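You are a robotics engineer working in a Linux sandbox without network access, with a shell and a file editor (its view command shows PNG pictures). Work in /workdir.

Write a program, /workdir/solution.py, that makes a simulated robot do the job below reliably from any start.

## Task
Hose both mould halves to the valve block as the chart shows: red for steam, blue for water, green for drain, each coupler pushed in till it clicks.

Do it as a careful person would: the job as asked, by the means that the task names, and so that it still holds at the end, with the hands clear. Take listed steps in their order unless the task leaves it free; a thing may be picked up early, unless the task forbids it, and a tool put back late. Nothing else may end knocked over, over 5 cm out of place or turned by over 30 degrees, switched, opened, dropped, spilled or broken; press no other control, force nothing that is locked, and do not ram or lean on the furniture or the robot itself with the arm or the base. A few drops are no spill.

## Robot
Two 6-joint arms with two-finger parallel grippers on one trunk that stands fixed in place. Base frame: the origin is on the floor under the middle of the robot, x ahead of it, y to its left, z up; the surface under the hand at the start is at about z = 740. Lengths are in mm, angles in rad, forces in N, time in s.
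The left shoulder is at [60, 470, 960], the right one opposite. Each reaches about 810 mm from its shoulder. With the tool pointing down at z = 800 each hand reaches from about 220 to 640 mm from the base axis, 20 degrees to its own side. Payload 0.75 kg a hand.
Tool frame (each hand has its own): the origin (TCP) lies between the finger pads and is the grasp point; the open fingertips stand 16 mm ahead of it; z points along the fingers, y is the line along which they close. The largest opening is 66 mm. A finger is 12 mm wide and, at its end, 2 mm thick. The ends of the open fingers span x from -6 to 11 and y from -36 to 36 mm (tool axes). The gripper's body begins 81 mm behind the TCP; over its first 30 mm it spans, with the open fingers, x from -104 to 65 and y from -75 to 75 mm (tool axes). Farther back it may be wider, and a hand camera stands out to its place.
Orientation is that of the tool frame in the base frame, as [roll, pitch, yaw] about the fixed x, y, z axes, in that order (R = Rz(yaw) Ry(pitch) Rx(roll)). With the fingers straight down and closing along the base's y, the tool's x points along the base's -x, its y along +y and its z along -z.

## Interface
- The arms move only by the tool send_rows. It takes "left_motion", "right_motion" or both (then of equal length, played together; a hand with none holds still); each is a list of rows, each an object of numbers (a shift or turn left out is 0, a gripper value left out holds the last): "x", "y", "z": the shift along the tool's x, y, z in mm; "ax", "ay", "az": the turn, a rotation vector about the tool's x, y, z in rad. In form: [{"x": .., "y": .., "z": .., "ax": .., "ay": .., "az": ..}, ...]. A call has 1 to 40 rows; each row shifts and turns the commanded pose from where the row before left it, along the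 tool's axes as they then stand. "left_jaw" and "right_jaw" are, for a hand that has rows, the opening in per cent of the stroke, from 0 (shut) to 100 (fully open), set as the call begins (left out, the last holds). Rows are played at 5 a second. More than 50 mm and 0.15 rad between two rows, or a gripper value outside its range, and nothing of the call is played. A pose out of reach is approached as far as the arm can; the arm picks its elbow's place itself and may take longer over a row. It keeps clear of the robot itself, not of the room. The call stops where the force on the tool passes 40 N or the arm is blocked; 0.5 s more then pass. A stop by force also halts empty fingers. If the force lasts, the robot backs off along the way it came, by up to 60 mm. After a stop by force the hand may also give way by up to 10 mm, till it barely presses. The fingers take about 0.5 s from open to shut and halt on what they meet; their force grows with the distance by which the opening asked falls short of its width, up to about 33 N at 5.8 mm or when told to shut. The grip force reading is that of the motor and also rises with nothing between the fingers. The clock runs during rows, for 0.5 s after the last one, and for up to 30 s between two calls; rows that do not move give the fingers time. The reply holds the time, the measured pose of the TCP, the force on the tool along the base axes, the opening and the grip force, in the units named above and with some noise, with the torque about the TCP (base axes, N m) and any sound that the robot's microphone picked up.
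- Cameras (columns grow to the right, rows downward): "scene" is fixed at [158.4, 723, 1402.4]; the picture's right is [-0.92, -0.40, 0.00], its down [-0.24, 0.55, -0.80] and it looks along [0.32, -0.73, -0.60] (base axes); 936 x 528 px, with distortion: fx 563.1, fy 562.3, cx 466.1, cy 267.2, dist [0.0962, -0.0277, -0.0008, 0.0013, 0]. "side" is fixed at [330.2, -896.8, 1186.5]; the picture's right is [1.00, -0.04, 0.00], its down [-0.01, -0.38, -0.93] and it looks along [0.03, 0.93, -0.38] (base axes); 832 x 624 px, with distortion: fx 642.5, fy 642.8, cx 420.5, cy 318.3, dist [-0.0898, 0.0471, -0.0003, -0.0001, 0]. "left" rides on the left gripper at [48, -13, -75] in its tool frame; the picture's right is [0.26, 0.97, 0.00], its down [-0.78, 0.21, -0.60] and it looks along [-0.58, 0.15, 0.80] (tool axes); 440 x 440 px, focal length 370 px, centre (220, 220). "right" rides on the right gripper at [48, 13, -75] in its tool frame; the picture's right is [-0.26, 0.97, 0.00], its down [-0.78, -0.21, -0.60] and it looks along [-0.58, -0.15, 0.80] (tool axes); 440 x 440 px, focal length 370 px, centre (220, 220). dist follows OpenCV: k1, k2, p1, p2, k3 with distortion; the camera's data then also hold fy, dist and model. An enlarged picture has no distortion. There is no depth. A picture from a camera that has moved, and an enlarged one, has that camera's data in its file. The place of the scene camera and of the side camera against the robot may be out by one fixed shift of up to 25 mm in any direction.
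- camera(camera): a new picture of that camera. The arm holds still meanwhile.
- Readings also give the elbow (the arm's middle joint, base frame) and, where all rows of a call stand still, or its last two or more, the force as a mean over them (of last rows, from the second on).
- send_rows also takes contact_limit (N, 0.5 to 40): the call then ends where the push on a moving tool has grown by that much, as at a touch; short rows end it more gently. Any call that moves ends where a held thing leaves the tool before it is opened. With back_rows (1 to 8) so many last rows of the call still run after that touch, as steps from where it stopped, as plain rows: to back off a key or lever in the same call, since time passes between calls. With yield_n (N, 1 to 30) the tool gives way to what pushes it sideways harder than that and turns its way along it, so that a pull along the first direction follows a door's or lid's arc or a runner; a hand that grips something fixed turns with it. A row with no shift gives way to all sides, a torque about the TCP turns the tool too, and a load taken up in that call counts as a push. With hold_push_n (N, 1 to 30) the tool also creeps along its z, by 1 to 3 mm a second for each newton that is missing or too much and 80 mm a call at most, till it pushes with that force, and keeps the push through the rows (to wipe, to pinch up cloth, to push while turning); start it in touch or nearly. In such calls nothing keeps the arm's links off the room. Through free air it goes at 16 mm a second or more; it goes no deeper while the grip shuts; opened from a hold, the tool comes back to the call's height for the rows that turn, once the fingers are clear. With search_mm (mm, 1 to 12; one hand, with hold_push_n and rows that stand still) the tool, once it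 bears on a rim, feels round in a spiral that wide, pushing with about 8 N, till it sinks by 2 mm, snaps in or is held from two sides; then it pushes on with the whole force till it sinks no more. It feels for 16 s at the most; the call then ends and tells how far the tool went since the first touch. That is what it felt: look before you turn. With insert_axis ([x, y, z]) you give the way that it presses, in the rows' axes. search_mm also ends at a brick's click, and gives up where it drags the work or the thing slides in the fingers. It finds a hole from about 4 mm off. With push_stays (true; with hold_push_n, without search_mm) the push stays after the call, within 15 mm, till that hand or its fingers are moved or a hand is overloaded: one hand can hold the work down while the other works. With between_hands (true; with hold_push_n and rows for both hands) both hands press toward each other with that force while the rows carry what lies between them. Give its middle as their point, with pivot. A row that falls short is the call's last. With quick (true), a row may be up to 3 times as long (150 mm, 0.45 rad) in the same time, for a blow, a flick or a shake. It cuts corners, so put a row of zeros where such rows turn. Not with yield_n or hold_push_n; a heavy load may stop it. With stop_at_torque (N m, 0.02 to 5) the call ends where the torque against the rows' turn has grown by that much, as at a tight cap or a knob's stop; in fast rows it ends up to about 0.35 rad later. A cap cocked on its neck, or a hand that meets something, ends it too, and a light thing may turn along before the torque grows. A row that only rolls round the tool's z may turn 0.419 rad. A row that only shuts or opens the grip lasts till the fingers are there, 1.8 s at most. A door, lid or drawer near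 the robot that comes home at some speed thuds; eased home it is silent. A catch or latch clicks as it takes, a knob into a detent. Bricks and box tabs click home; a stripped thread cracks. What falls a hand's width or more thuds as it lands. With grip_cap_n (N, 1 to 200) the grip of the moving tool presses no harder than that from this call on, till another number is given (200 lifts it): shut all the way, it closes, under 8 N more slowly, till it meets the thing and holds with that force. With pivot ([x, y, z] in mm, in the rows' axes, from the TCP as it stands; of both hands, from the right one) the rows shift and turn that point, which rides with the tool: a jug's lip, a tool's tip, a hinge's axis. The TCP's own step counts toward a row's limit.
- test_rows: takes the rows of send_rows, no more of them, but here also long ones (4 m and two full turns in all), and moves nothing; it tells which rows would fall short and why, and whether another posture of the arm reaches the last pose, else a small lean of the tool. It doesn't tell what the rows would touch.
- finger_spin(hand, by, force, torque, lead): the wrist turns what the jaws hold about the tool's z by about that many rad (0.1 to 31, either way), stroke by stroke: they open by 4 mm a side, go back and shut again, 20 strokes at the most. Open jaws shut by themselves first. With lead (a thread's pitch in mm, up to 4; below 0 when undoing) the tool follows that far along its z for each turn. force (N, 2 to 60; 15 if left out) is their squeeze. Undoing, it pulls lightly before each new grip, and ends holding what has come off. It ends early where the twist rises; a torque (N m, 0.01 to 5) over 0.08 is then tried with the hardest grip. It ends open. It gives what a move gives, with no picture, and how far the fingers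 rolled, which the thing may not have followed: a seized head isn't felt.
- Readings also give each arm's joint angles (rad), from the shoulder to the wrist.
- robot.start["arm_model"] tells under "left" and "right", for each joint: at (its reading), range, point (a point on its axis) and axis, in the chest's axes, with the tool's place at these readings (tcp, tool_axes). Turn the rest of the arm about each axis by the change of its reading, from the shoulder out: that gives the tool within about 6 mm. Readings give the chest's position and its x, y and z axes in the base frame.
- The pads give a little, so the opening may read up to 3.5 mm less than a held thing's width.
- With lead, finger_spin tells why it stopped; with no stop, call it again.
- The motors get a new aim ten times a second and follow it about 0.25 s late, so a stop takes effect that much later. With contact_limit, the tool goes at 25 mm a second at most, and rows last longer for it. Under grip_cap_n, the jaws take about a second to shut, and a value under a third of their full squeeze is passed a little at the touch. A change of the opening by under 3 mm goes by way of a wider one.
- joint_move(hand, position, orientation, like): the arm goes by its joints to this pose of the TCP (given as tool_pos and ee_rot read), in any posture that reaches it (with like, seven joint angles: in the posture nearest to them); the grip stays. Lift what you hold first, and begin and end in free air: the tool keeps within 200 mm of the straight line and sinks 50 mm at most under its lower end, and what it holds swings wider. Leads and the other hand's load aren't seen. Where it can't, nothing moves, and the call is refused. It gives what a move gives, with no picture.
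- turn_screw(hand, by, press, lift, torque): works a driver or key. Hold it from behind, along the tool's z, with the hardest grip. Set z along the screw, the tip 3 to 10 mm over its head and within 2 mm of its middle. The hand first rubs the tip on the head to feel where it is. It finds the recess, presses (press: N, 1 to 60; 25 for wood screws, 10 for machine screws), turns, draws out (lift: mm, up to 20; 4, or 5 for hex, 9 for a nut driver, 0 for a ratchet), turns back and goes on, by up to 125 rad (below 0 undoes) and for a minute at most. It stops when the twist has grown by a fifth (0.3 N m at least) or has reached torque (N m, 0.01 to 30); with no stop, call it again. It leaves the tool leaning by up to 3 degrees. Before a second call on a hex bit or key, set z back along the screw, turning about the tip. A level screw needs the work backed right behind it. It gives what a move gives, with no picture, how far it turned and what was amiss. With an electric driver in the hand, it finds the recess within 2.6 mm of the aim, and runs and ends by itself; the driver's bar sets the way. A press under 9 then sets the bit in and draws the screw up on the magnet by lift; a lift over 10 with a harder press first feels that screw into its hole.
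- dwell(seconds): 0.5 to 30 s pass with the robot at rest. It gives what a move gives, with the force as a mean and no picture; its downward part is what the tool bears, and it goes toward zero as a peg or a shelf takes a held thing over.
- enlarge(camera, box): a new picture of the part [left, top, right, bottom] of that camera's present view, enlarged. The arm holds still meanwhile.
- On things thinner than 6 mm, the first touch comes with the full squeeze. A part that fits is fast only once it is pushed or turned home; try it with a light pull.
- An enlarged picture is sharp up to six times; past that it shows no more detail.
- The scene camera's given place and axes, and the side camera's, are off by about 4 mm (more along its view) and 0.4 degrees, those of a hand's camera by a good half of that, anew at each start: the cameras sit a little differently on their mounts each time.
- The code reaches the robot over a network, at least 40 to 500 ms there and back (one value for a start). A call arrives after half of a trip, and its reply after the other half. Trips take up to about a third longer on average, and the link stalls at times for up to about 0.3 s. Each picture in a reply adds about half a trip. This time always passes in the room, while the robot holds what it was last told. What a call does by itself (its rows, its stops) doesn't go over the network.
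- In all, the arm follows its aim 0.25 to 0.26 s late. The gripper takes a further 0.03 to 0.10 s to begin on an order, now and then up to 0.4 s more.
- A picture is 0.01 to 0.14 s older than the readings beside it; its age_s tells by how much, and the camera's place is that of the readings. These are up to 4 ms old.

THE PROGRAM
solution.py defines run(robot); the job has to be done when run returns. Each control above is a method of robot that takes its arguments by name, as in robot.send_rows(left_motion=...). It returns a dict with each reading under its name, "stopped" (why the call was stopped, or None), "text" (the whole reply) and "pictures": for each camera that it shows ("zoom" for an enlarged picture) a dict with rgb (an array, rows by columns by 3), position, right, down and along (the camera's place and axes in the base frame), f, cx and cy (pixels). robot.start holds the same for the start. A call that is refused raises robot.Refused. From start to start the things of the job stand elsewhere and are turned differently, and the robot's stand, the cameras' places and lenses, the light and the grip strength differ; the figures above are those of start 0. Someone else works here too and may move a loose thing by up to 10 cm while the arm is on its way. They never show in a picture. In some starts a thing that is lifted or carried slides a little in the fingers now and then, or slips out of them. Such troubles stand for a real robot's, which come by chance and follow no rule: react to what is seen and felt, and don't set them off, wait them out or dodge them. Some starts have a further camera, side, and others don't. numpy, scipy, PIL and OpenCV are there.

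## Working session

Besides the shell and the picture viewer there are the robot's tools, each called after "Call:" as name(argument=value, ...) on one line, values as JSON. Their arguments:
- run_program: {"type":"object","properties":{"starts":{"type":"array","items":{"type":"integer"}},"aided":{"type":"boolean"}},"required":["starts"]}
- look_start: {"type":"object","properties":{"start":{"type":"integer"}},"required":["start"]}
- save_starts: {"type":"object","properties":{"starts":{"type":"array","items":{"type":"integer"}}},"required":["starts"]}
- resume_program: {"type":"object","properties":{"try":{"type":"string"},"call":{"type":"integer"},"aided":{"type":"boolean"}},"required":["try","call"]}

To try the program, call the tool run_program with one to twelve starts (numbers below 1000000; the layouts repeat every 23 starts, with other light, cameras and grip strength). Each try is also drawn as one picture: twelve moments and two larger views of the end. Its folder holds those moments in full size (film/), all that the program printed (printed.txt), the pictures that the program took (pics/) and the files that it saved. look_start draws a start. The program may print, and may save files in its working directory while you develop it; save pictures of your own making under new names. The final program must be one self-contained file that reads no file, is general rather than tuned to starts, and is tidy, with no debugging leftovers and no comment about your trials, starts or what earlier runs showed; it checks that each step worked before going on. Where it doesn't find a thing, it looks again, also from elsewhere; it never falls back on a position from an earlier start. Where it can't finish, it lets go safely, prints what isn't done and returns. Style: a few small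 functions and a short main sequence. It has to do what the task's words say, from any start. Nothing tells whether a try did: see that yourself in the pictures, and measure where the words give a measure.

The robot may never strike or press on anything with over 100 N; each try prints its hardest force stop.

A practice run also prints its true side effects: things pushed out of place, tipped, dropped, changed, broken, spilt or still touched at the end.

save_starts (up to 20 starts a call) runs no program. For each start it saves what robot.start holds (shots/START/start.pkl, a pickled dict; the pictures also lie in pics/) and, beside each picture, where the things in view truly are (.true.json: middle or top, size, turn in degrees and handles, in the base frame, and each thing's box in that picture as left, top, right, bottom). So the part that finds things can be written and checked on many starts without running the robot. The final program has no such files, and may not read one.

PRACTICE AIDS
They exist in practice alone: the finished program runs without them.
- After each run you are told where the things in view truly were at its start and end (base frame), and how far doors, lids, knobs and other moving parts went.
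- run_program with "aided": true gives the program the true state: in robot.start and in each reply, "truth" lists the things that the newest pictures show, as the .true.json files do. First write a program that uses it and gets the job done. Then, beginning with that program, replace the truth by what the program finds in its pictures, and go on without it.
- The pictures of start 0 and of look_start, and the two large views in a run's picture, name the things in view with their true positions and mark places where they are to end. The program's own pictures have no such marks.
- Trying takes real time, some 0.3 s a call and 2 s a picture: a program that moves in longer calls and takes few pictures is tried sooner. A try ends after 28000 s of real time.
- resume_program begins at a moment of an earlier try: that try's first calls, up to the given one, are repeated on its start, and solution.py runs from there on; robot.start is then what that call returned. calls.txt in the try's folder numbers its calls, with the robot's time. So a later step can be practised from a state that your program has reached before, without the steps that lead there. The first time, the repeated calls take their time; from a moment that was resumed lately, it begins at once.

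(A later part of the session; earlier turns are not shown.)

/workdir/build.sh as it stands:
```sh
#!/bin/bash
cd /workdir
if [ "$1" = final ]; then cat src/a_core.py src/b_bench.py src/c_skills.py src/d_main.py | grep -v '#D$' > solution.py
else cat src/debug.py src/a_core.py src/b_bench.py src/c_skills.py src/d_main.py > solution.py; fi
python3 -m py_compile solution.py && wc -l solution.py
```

```bash
cd /workdir && ./build.sh final && cp solution.py w/final_034.py && rm -rf w/src_034 && cp -r src w/src_034; grep -n "#D\|log(\|keep(\|snap(\|open(\|imwrite\|truth" solution.py; awk 'length>120' solution.py | wc -l; python3 -m pyflakes solution.py 2>&1 | head; sed -n 1,45p solution.py; grep -n "level = TABLE" solution.py
```

```text
1418 solution.py
135:        a, b = np.log(lifted[..., 0] / lifted[..., 1]), np.log(lifted[..., 2] / lifted[..., 1])
0
python3.13: No module named pyflakes
"""Hose both mould halves to the valve block, colour to colour, each coupler pushed in till it clicks.

The hand cameras survey the bench, and the row of ports serves to calibrate both arms. Then, hose by hose:
look for its free couplers, lay it out if it lies badly, take a coupler, line it up with its port by sight
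and push it home. A step that fails is begun anew from a fresh look. At the end all ports are inspected.

Poses are 4 x 4 matrices in the true base frame; lengths are in mm, angles in rad, forces in N.
"""
from collections import namedtuple
from contextlib import suppress

import cv2
import numpy as np
from scipy import ndimage
from scipy.optimize import least_squares
from scipy.spatial.transform import Rotation

UP = np.array([0., 0., 1.])
TABLE = 740.
AXIS_Z = TABLE + 9.5                 # height of a lying coupler's axis
HOSE_Z = TABLE + 5.
PORT_Z = TABLE + 40.
OWN, PLAIN, RED, BLUE, GREEN, BRASS, UNSEEN = range(-1, 6)
COLOUR_NAMES = {RED: 'red', BLUE: 'blue', GREEN: 'green'}
HUES = np.array([[0, 0, 0], [.82, -.41, -.41], [-.62, -.15, .77], [-.68, .73, -.05], [.56, .23, -.79]])

# The twelve ports from left to right: mould A, valves to A, valves to B, mould B.
PORT_ALONG = np.array([310, 260, 210, 118, 72, 26, -26, -72, -118, -210, -260, -310.])
PORT_COLOUR = np.array([RED, BLUE, GREEN] * 4)
PORT_BLOCK = np.array([0] * 3 + [1] * 6 + [2] * 3)
GROUP_NAMES = ('mould A', 'valve to A', 'valve to B', 'mould B')
DISC_RADIUS = 15.5
HOSE_ORDER = ((6, 9), (7, 10), (8, 11), (2, 5), (1, 4), (0, 3))    # the two ports of each hose, inner ones first

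# A coupler is measured along its axis from the middle of its colour band.
TIP = 35.5
NIPPLE = 15.
TAIL = 22.
HOSE_LENGTH = 385.
PACE = 7.                            # between the points of a traced hose

STIFFNESS = np.array([100., 350., 390., 50., 140., 10.])   # of the joints, N m / rad
REACH = 585.                         # from shoulder to wrist, with the elbow still bent
WRIST = 200.                         # from wrist to TCP

1002:    level = TABLE + (72 if hose.failures % 2 else 110)
```

Call:
run_program(starts=[506,507,508,509,510,511,512,513,514,515,516,517])

```text
start 506: the program ran to its end; ended at 652 s after 511 calls; force stops 0; side effects: none; picture: runs/034_start506/film.png
truly, at the start (base frame, mm): green hose middle [367.0, 251.0, 752.0]; green coupler middle [428.0, 351.0, 749.0], turned -47.0 degrees; green coupler middle [466.0, 316.0, 750.0], turned -40.0 degrees; red hose middle [320.0, 234.0, 749.0]; red coupler middle [438.0, 214.0, 750.0], turned -117.0 degrees; red coupler middle [409.0, 156.0, 749.0], turned -112.0 degrees; blue hose middle [317.0, -11.0, 745.0]; blue coupler middle [416.0, 57.0, 749.0], turned -73.0 degrees; blue coupler middle [437.0, -11.0, 749.0], turned -73.0 degrees; green hose middle [342.0, -106.0, 745.0]; green coupler middle [457.0, -70.0, 749.0], turned -90.0 degrees; green coupler middle [457.0, -142.0, 749.0], turned -90.0 degrees; blue hose middle [273.0, -248.0, 745.0]; blue coupler middle [369.0, -176.0, 749.0], turned -70.0 degrees; blue coupler middle [393.0, -244.0, 749.0], turned -70.0 degrees; red hose middle [362.0, -413.0, 745.0]
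truly, at the end (base frame, mm): green hose middle [398.0, 96.0, 769.0]; green coupler middle [506.0, 189.0, 780.0], turned -89.0 degrees; green coupler middle [506.0, 7.0, 780.0], turned -92.0 degrees; red hose middle [399.0, 194.0, 775.0]; red coupler middle [506.0, 99.0, 780.0], turned 89.0 degrees; red coupler middle [506.0, 289.0, 780.0], turned 92.0 degrees; blue hose middle [399.0, 143.0, 770.0]; blue coupler middle [506.0, 239.0, 780.0], turned -88.0 degrees; blue coupler middle [506.0, 53.0, 780.0], turned -91.0 degrees; green hose middle [399.0, -235.0, 770.0]; green coupler middle [506.0, -139.0, 780.0], turned -89.0 degrees; green coupler middle [506.0, -330.0, 780.0], turned -91.0 degrees; blue hose middle [399.0, -186.0, 768.0]; blue coupler middle [506.0, -93.0, 780.0], turned -89.0 degrees; blue coupler middle [506.0, -280.0, 780.0], turned -91.0 degrees; red hose middle [399.0, -139.0, 764.0]
red hose B: the coupler was pushed aside.

start 507: the program ran to its end; ended at 618 s after 506 calls; force stops 0; side effects: none; picture: runs/034_start507/film.png
truly, at the start (base frame, mm): green hose middle [403.0, 380.0, 745.0]; green coupler middle [521.0, 403.0, 749.0], turned -96.0 degrees; green coupler middle [514.0, 331.0, 749.0], turned -96.0 degrees; red hose middle [384.0, 288.0, 745.0]; red coupler middle [505.0, 282.0, 749.0], turned -110.0 degrees; red coupler middle [480.0, 215.0, 749.0], turned -110.0 degrees; blue hose middle [368.0, 141.0, 745.0]; blue coupler middle [486.0, 166.0, 749.0], turned -95.0 degrees; blue coupler middle [479.0, 94.0, 749.0], turned -95.0 degrees; green hose middle [362.0, -21.0, 745.0]; green coupler middle [479.0, 10.0, 749.0], turned -93.0 degrees; green coupler middle [475.0, -62.0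, 749.0], turned -92.0 degrees; blue hose middle [311.0, -184.0, 745.0]; blue coupler middle [429.0, -161.0, 749.0], turned -96.0 degrees; blue coupler middle [422.0, -232.0, 749.0], turned -96.0 degrees; red hose middle [353.0, -318.0, 745.0]
truly, at the end (base frame, mm): green hose middle [449.0, 147.0, 765.0]; green coupler middle [556.0, 239.0, 780.0], turned -89.0 degrees; green coupler middle [556.0, 57.0, 780.0], turned -92.0 degrees; red hose middle [449.0, 243.0, 769.0]; red coupler middle [556.0, 340.0, 780.0], turned -89.0 degrees; red coupler middle [556.0, 149.0, 780.0], turned -91.0 degrees; blue hose middle [449.0, 195.0, 766.0]; blue coupler middle [556.0, 289.0, 780.0], turned -89.0 degrees; blue coupler middle [556.0, 103.0, 780.0], turned -91.0 degrees; green hose middle [449.0, -185.0, 768.0]; green coupler middle [556.0, -89.0, 780.0], turned -88.0 degrees; green coupler middle [556.0, -280.0, 780.0], turned -91.0 degrees; blue hose middle [449.0, -135.0, 766.0]; blue coupler middle [556.0, -43.0, 780.0], turned -88.0 degrees; blue coupler middle [556.0, -230.0, 780.0], turned -91.0 degrees; red hose middle [449.0, -88.0, 764.0]

start 508: the program ran to its end; ended at 603 s after 482 calls; force stops 0; side effects: none; picture: runs/034_start508/film.png
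truly, at the start (base frame, mm): green hose middle [295.0, 344.0, 749.0]; green coupler middle [407.0, 381.0, 749.0], turned -89.0 degrees; green coupler middle [412.0, 319.0, 749.0], turned -85.0 degrees; red hose middle [275.0, 275.0, 748.0]; red coupler middle [387.0, 245.0, 750.0], turned -123.0 degrees; red coupler middle [361.0, 187.0, 749.0], turned -120.0 degrees; blue hose middle [267.0, 20.0, 748.0]; blue coupler middle [362.0, 95.0, 749.0], turned -68.0 degrees; blue coupler middle [382.0, 40.0, 750.0], turned -62.0 degrees; green hose middle [345.0, -23.0, 745.0]; green coupler middle [465.0, -12.0, 749.0], turned -102.0 degrees; green coupler middle [451.0, -83.0, 749.0], turned -102.0 degrees; blue hose middle [262.0, -197.0, 745.0]; blue coupler middle [381.0, -182.0, 749.0], turned -100.0 degrees; blue coupler middle [369.0, -253.0, 749.0], turned -100.0 degrees; red hose middle [332.0, -349.0, 745.0]
truly, at the end (base frame, mm): green hose middle [399.0, 97.0, 765.0]; green coupler middle [506.0, 189.0, 780.0], turned -88.0 degrees; green coupler middle [506.0, 7.0, 780.0], turned -92.0 degrees; red hose middle [399.0, 195.0, 774.0]; red coupler middle [506.0, 99.0, 780.0], turned 89.0 degrees; red coupler middle [506.0, 290.0, 780.0], turned 91.0 degrees; blue hose middle [399.0, 144.0, 768.0]; blue coupler middle [506.0, 239.0, 780.0], turned -89.0 degrees; blue coupler middle [506.0, 53.0, 780.0], turned -92.0 degrees; green hose middle [400.0, -234.0, 769.0]; green coupler middle [506.0, -138.0, 780.0], turned -89.0 degrees; green coupler middle [506.0, -330.0, 780.0], turned -91.0 degrees; blue hose middle [401.0, -175.0, 768.0]; blue coupler middle [506.0, -92.0, 780.0], turned -89.0 degrees; blue coupler middle [506.0, -279.0, 779.0],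 turned -92.0 degrees; red hose middle [401.0, -153.0, 765.0]

start 509: the program ran to its end; ended at 661 s after 481 calls; force stops 0; side effects: none; picture: runs/034_start509/film.png
truly, at the start (base frame, mm): green hose middle [385.0, 454.0, 745.0]; green coupler middle [503.0, 429.0, 749.0], turned -120.0 degrees; green coupler middle [467.0, 366.0, 749.0], turned -120.0 degrees; red hose middle [343.0, 137.0, 745.0]; red coupler middle [445.0, 202.0, 749.0], turned -75.0 degrees; red coupler middle [464.0, 132.0, 749.0], turned -75.0 degrees; blue hose middle [334.0, -29.0, 745.0]; blue coupler middle [394.0, 76.0, 749.0], turned -47.0 degrees; blue coupler middle [442.0, 25.0, 749.0], turned -46.0 degrees; green hose middle [345.0, -49.0, 753.0]; green coupler middle [458.0, -75.0, 750.0], turned -118.0 degrees; green coupler middle [447.0, -99.0, 750.0], turned -99.0 degrees; blue hose middle [350.0, -294.0, 745.0]; blue coupler middle [439.0, -213.0, 749.0], turned -65.0 degrees; blue coupler middle [469.0, -279.0, 749.0], turned -65.0 degrees; red hose middle [331.0, -420.0, 745.0]
truly, at the end (base frame, mm): green hose middle [399.0, 97.0, 764.0]; green coupler middle [506.0, 189.0, 780.0], turned -89.0 degrees; green coupler middle [506.0, 7.0, 780.0], turned -92.0 degrees; red hose middle [399.0, 192.0, 768.0]; red coupler middle [506.0, 290.0, 780.0], turned -89.0 degrees; red coupler middle [506.0, 98.0, 780.0], turned -91.0 degrees; blue hose middle [399.0, 145.0, 766.0]; blue coupler middle [506.0, 239.0, 780.0], turned -89.0 degrees; blue coupler middle [506.0, 53.0, 780.0], turned -91.0 degrees; green hose middle [399.0, -236.0, 769.0]; green coupler middle [506.0, -139.0, 780.0], turned -89.0 degrees; green coupler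 middle [506.0, -330.0, 780.0], turned -91.0 degrees; blue hose middle [399.0, -186.0, 766.0]; blue coupler middle [506.0, -93.0, 780.0], turned -88.0 degrees; blue coupler middle [506.0, -279.0, 780.0], turned -91.0 degrees; red hose middle [399.0, -140.0, 763.0]

start 510: the program ran to its end; ended at 872 s after 576 calls; force stops 0; side effects: none; picture: runs/034_start510/film.png
truly, at the start (base frame, mm): green hose middle [307.0, 491.0, 745.0]; green coupler middle [421.0, 530.0, 749.0], turned -89.0 degrees; green coupler middle [423.0, 458.0, 749.0], turned -88.0 degrees; red hose middle [362.0, 367.0, 745.0]; red coupler middle [472.0, 416.0, 749.0], turned -83.0 degrees; red coupler middle [480.0, 345.0, 749.0], turned -83.0 degrees; blue hose middle [399.0, 181.0, 745.0]; blue coupler middle [507.0, 234.0, 749.0], turned -81.0 degrees; blue coupler middle [518.0, 163.0, 749.0], turned -81.0 degrees; green hose middle [342.0, 74.0, 745.0]; green coupler middle [457.0, 104.0, 749.0], turned -92.0 degrees; green coupler middle [456.0, 33.0, 749.0], turned -93.0 degrees; blue hose middle [399.0, -38.0, 745.0]; blue coupler middle [518.0, -59.0, 749.0], turned -118.0 degrees; blue coupler middle [484.0, -123.0, 749.0], turned -117.0 degrees; red hose middle [382.0, -259.0, 745.0]
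truly, at the end (base frame, mm): green hose middle [449.0, 248.0, 763.0]; green coupler middle [556.0, 340.0, 780.0], turned -88.0 degrees; green coupler middle [556.0, 157.0, 780.0], turned -91.0 degrees; red hose middle [449.0, 342.0, 768.0]; red coupler middle [556.0, 440.0, 780.0], turned -89.0 degrees; red coupler middle [556.0, 249.0, 780.0], turned -91.0 degrees; blue hose middle [449.0, 294.0, 766.0]; blue coupler middle [556.0, 390.0, 780.0], turned -89.0 degrees; blue coupler middle [556.0, 203.0, 780.0], turned -91.0 degrees; green hose middle [449.0, -84.0, 769.0]; green coupler middle [556.0, 11.0, 780.0], turned -88.0 degrees; green coupler middle [556.0, -179.0, 780.0], turned -91.0 degrees; blue hose middle [450.0, -36.0, 765.0]; blue coupler middle [556.0, 57.0, 780.0], turned -88.0 degrees; blue coupler middle [556.0, -129.0, 780.0], turned -91.0 degrees; red hose middle [449.0, 13.0, 764.0]
blue hose B: the port is out of reach with this grip.

start 511: the program ran to its end; ended at 807 s after 612 calls; force stops 1, the hardest at 40 N; side effects: none; picture: runs/034_start511/film.png
truly, at the start (base frame, mm): green hose middle [318.0, 417.0, 745.0]; green coupler middle [435.0, 390.0, 749.0], turned -120.0 degrees; green coupler middle [399.0, 328.0, 749.0], turned -120.0 degrees; red hose middle [283.0, 165.0, 745.0]; red coupler middle [370.0, 248.0, 749.0], turned -64.0 degrees; red coupler middle [402.0, 184.0, 749.0], turned -64.0 degrees; blue hose middle [280.0, 69.0, 745.0]; blue coupler middle [388.0, 121.0, 749.0], turned -82.0 degrees; blue coupler middle [399.0, 49.0, 749.0], turned -82.0 degrees; green hose middle [272.0, -45.0, 745.0]; green coupler middle [386.0, -6.0, 749.0], turned -88.0 degrees; green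 coupler middle [388.0, -78.0, 749.0], turned -88.0 degrees; blue hose middle [270.0, -165.0, 745.0]; blue coupler middle [384.0, -126.0, 749.0], turned -88.0 degrees; blue coupler middle [386.0, -198.0, 749.0], turned -88.0 degrees; red hose middle [353.0, -304.0, 745.0]
truly, at the end (base frame, mm): green hose middle [399.0, 146.0, 769.0]; green coupler middle [506.0, 239.0, 780.0], turned -88.0 degrees; green coupler middle [506.0, 57.0, 780.0], turned -92.0 degrees; red hose middle [399.0, 243.0, 768.0]; red coupler middle [506.0, 339.0, 780.0], turned -89.0 degrees; red coupler middle [506.0, 149.0, 780.0], turned -92.0 degrees; blue hose middle [400.0, 196.0, 763.0]; blue coupler middle [506.0, 289.0, 780.0], turned -88.0 degrees; blue coupler middle [506.0, 103.0, 780.0], turned -92.0 degrees; green hose middle [399.0, -183.0, 771.0]; green coupler middle [506.0, -89.0, 780.0], turned -88.0 degrees; green coupler middle [506.0, -279.0, 780.0], turned -91.0 degrees; blue hose middle [399.0, -136.0, 773.0]; blue coupler middle [506.0, -230.0, 780.0], turned 89.0 degrees; blue coupler middle [506.0, -43.0, 780.0], turned 92.0 degrees; red hose middle [398.0, -89.0, 765.0]
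blue hose A: a move was stopped (stopped in row 1 (left hand): the held thing left the tool; the commanded pose is now the measured one).
red hose A: a move was stopped (out of reach).

start 512: the program ran to its end; ended at 727 s after 487 calls; force stops 0; side effects: none; picture: runs/034_start512/film.png
truly, at the start (base frame, mm): green hose middle [352.0, 516.0, 745.0]; green coupler middle [467.0, 480.0, 749.0], turned -125.0 degrees; green coupler middle [425.0, 421.0, 749.0], turned -125.0 degrees; red hose middle [322.0, 394.0, 753.0]; red coupler middle [428.0, 375.0, 751.0], turned 92.0 degrees; red coupler middle [425.0, 345.0, 750.0], turned 52.0 degrees; blue hose middle [331.0, 247.0, 745.0]; blue coupler middle [447.0, 223.0, 749.0], turned -119.0 degrees; blue coupler middle [415.0, 160.0, 749.0], turned -120.0 degrees; green hose middle [315.0, 34.0, 745.0]; green coupler middle [432.0, 64.0, 749.0], turned -92.0 degrees; green coupler middle [428.0, -8.0, 749.0], turned -92.0 degrees; blue hose middle [259.0, -114.0, 745.0]; blue coupler middle [379.0, -104.0, 749.0], turned -103.0 degrees; blue coupler middle [363.0, -174.0, 749.0], turned -103.0 degrees; red hose middle [432.0, -360.0, 745.0]
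truly, at the end (base frame, mm): green hose middle [399.0, 197.0, 764.0]; green coupler middle [506.0, 289.0, 780.0], turned -89.0 degrees; green coupler middle [506.0, 107.0, 780.0], turned -91.0 degrees; red hose middle [399.0, 294.0, 775.0]; red coupler middle [506.0, 198.0, 780.0], turned 89.0 degrees; red coupler middle [506.0, 389.0, 780.0], turned 91.0 degrees; blue hose middle [399.0, 243.0, 767.0]; blue coupler middle [506.0, 339.0, 780.0], turned -89.0 degrees; blue coupler middle [506.0, 152.0, 780.0], turned -91.0 degrees; green hose middle [399.0, -135.0, 770.0]; green coupler middle [506.0, -39.0, 780.0], turned -89.0 degrees; green coupler middle [506.0, -230.0, 780.0], turned -91.0 degrees; blue hose middle [399.0, -86.0, 767.0]; blue coupler middle [506.0, 7.0, 780.0], turned -89.0 degrees; blue coupler middle [506.0, -179.0, 780.0], turned -91.0 degrees; red hose middle [399.0, -37.0, 766.0]

start 513: the program ran to its end; ended at 696 s after 550 calls; force stops 0; side effects: none; picture: runs/034_start513/film.png
truly, at the start (base frame, mm): green hose middle [305.0, 534.0, 745.0]; green coupler middle [423.0, 559.0, 749.0], turned -95.0 degrees; green coupler middle [416.0, 487.0, 749.0], turned -95.0 degrees; red hose middle [362.0, 371.0, 745.0]; red coupler middle [458.0, 452.0, 749.0], turned -67.0 degrees; red coupler middle [482.0, 364.0, 749.0], turned -74.0 degrees; blue hose middle [423.0, 95.0, 764.0]; blue coupler middle [414.0, 203.0, 751.0], turned -159.0 degrees; blue coupler middle [447.0, 202.0, 751.0], turned 158.0 degrees; green hose middle [388.0, 220.0, 757.0]; green coupler middle [464.0, 146.0, 751.0], turned 62.0 degrees; green coupler middle [448.0, 124.0, 753.0], turned 14.0 degrees; blue hose middle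 [261.0, -38.0, 745.0]; blue coupler middle [382.0, -40.0, 749.0], turned -108.0 degrees; blue coupler middle [359.0, -109.0, 749.0], turned -108.0 degrees; red hose middle [285.0, -229.0, 745.0]
truly, at the end (base frame, mm): green hose middle [399.0, 247.0, 767.0]; green coupler middle [506.0, 340.0, 780.0], turned -89.0 degrees; green coupler middle [506.0, 157.0, 780.0], turned -92.0 degrees; red hose middle [399.0, 342.0, 771.0]; red coupler middle [506.0, 439.0, 780.0], turned -88.0 degrees; red coupler middle [506.0, 248.0, 780.0], turned -91.0 degrees; blue hose middle [399.0, 297.0, 771.0]; blue coupler middle [506.0, 203.0, 780.0], turned 89.0 degrees; blue coupler middle [506.0, 390.0, 780.0], turned 91.0 degrees; green hose middle [399.0, -84.0, 776.0]; green coupler middle [506.0, -180.0, 780.0], turned 89.0 degrees; green coupler middle [506.0, 11.0, 780.0], turned 92.0 degrees; blue hose middle [399.0, -35.0, 770.0]; blue coupler middle [506.0, 57.0, 780.0], turned -88.0 degrees; blue coupler middle [506.0, -129.0, 780.0], turned -91.0 degrees; red hose middle [399.0, 13.0, 765.0]

start 514: the program ran to its end; ended at 662 s after 514 calls; force stops 0; side effects: none; picture: runs/034_start514/film.png
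truly, at the start (base frame, mm): green hose middle [308.0, 451.0, 745.0]; green coupler middle [404.0, 524.0, 749.0], turned -70.0 degrees; green coupler middle [429.0, 457.0, 749.0], turned -70.0 degrees; red hose middle [399.0, 314.0, 745.0]; red coupler middle [514.0, 349.0, 749.0], turned -90.0 degrees; red coupler middle [513.0, 277.0, 749.0], turned -90.0 degrees; blue hose middle [376.0, 203.0, 745.0]; blue coupler middle [496.0, 210.0, 749.0], turned -104.0 degrees; blue coupler middle [479.0, 140.0, 749.0], turned -104.0 degrees; green hose middle [348.0, 46.0, 745.0]; green coupler middle [464.0, 79.0, 749.0], turned -92.0 degrees; green coupler middle [462.0, 7.0, 749.0], turned -92.0 degrees; blue hose middle [364.0, -109.0, 745.0]; blue coupler middle [466.0, -44.0, 749.0], turned -75.0 degrees; blue coupler middle [485.0, -113.0, 749.0], turned -75.0 degrees; red hose middle [377.0, -239.0, 745.0]
truly, at the end (base frame, mm): green hose middle [449.0, 246.0, 766.0]; green coupler middle [556.0, 339.0, 780.0], turned -89.0 degrees; green coupler middle [556.0, 157.0, 780.0], turned -92.0 degrees; red hose middle [450.0, 343.0, 767.0]; red coupler middle [556.0, 440.0, 780.0], turned -89.0 degrees; red coupler middle [556.0, 249.0, 780.0], turned -91.0 degrees; blue hose middle [449.0, 294.0, 767.0]; blue coupler middle [556.0, 390.0, 780.0], turned -89.0 degrees; blue coupler middle [556.0, 203.0, 780.0], turned -92.0 degrees; green hose middle [449.0, -84.0, 769.0]; green coupler middle [556.0, 11.0, 780.0], turned -88.0 degrees; green coupler middle [556.0, -180.0, 780.0], turned -91.0 degrees; blue hose middle [450.0, -35.0, 765.0]; blue coupler middle [556.0, 57.0, 780.0], turned -88.0 degrees; blue coupler middle [556.0, -129.0, 780.0], turned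 -91.0 degrees; red hose middle [449.0, 13.0, 765.0]
red hose B: the coupler has slid in the fingers.

start 515: the program ran to its end; ended at 585 s after 506 calls; force stops 0; side effects: none; picture: runs/034_start515/film.png
truly, at the start (base frame, mm): green hose middle [285.0, 275.0, 748.0]; green coupler middle [386.0, 339.0, 749.0], turned -75.0 degrees; green coupler middle [404.0, 272.0, 750.0], turned -74.0 degrees; red hose middle [305.0, 204.0, 748.0]; red coupler middle [421.0, 182.0, 750.0], turned -117.0 degrees; red coupler middle [400.0, 135.0, 749.0], turned -109.0 degrees; blue hose middle [323.0, 29.0, 745.0]; blue coupler middle [432.0, 74.0, 749.0], turned -86.0 degrees; blue coupler middle [442.0, 3.0, 749.0], turned -86.0 degrees; green hose middle [326.0, -75.0, 745.0]; green coupler middle [445.0, -50.0, 749.0], turned -95.0 degrees; green coupler middle [435.0, -121.0, 749.0], turned -95.0 degrees; blue hose middle [266.0, -242.0, 745.0]; blue coupler middle [363.0, -171.0, 749.0], turned -71.0 degrees; blue coupler middle [387.0, -239.0, 749.0], turned -71.0 degrees; red hose middle [382.0, -464.0, 745.0]
truly, at the end (base frame, mm): green hose middle [399.0, 96.0, 765.0]; green coupler middle [506.0, 189.0, 780.0], turned -88.0 degrees; green coupler middle [506.0, 7.0, 780.0], turned -92.0 degrees; red hose middle [399.0, 195.0, 773.0]; red coupler middle [506.0, 99.0, 780.0], turned 89.0 degrees; red coupler middle [506.0, 290.0, 780.0], turned 91.0 degrees; blue hose middle [399.0, 145.0, 767.0]; blue coupler middle [506.0, 240.0, 780.0], turned -89.0 degrees; blue coupler middle [506.0, 53.0, 780.0], turned -92.0 degrees; green hose middle [399.0, -234.0, 769.0]; green coupler middle [506.0, -138.0, 780.0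], turned -89.0 degrees; green coupler middle [506.0, -330.0, 780.0], turned -91.0 degrees; blue hose middle [399.0, -185.0, 766.0]; blue coupler middle [506.0, -93.0, 780.0], turned -89.0 degrees; blue coupler middle [506.0, -279.0, 780.0], turned -91.0 degrees; red hose middle [399.0, -140.0, 763.0]

start 516: the program ran to its end; ended at 594 s after 469 calls; force stops 0; side effects: none; picture: runs/034_start516/film.png
truly, at the start (base frame, mm): green hose middle [482.0, 466.0, 745.0]; green coupler middle [600.0, 489.0, 749.0], turned -96.0 degrees; green coupler middle [592.0, 418.0, 749.0], turned -96.0 degrees; red hose middle [345.0, 184.0, 749.0]; red coupler middle [446.0, 244.0, 749.0], turned -75.0 degrees; red coupler middle [463.0, 192.0, 750.0], turned -70.0 degrees; blue hose middle [372.0, 108.0, 748.0]; blue coupler middle [489.0, 97.0, 750.0], turned -112.0 degrees; blue coupler middle [475.0, 53.0, 749.0], turned -102.0 degrees; green hose middle [319.0, -15.0, 745.0]; green coupler middle [438.0, 3.0, 749.0], turned -99.0 degrees; green coupler middle [427.0, -68.0, 749.0], turned -98.0 degrees; blue hose middle [287.0, -200.0, 745.0]; blue coupler middle [379.0, -123.0, 749.0], turned -67.0 degrees; blue coupler middle [407.0, -189.0, 749.0], turned -67.0 degrees; red hose middle [316.0, -298.0, 745.0]
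truly, at the end (base frame, mm): green hose middle [449.0, 147.0, 765.0]; green coupler middle [556.0, 240.0, 780.0], turned -89.0 degrees; green coupler middle [556.0, 57.0, 780.0], turned -91.0 degrees; red hose middle [449.0, 242.0, 769.0]; red coupler middle [556.0, 340.0, 780.0], turned -89.0 degrees; red coupler middle [556.0, 148.0, 780.0], turned -91.0 degrees; blue hose middle [449.0, 195.0, 767.0]; blue coupler middle [556.0, 289.0, 780.0], turned -89.0 degrees; blue coupler middle [556.0, 103.0, 780.0], turned -91.0 degrees; green hose middle [449.0, -184.0, 770.0]; green coupler middle [556.0, -89.0, 780.0], turned -88.0 degrees; green coupler middle [556.0, -280.0, 780.0], turned -91.0 degrees; blue hose middle [449.0, -135.0, 768.0]; blue coupler middle [556.0, -42.0, 780.0], turned -89.0 degrees; blue coupler middle [556.0, -229.0, 780.0], turned -91.0 degrees; red hose middle [449.0, -88.0, 767.0]

start 517: the program ran to its end; ended at 581 s after 489 calls; force stops 0; side effects: none; picture: runs/034_start517/film.png
truly, at the start (base frame, mm): green hose middle [363.0, 540.0, 745.0]; green coupler middle [483.0, 553.0, 749.0], turned -101.0 degrees; green coupler middle [469.0, 483.0, 749.0], turned -101.0 degrees; red hose middle [378.0, 335.0, 745.0]; red coupler middle [496.0, 360.0, 749.0], turned -95.0 degrees; red coupler middle [489.0, 288.0, 749.0], turned -95.0 degrees; blue hose middle [342.0, 185.0, 745.0]; blue coupler middle [456.0, 226.0, 749.0], turned -87.0 degrees; blue coupler middle [459.0, 154.0, 749.0], turned -87.0 degrees; green hose middle [336.0, 15.0, 745.0]; green coupler middle [421.0, 97.0, 749.0], turned -64.0 degrees; green coupler middle [456.0, 34.0, 749.0], turned -64.0 degrees; blue hose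 middle [348.0, -88.0, 745.0]; blue coupler middle [458.0, -35.0, 749.0], turned -81.0 degrees; blue coupler middle [465.0, -106.0, 749.0], turned -81.0 degrees; red hose middle [272.0, -260.0, 745.0]
truly, at the end (base frame, mm): green hose middle [449.0, 247.0, 764.0]; green coupler middle [556.0, 340.0, 780.0], turned -89.0 degrees; green coupler middle [556.0, 157.0, 780.0], turned -92.0 degrees; red hose middle [450.0, 342.0, 768.0]; red coupler middle [556.0, 440.0, 780.0], turned -89.0 degrees; red coupler middle [556.0, 249.0, 780.0], turned -91.0 degrees; blue hose middle [449.0, 296.0, 765.0]; blue coupler middle [556.0, 390.0, 780.0], turned -89.0 degrees; blue coupler middle [556.0, 203.0, 780.0], turned -91.0 degrees; green hose middle [450.0, -84.0, 768.0]; green coupler middle [556.0, 12.0, 780.0], turned -88.0 degrees; green coupler middle [556.0, -179.0, 780.0], turned -91.0 degrees; blue hose middle [449.0, -36.0, 768.0]; blue coupler middle [556.0, 57.0, 780.0], turned -87.0 degrees; blue coupler middle [556.0, -129.0, 780.0], turned -91.0 degrees; red hose middle [448.0, 13.0, 769.0]
```

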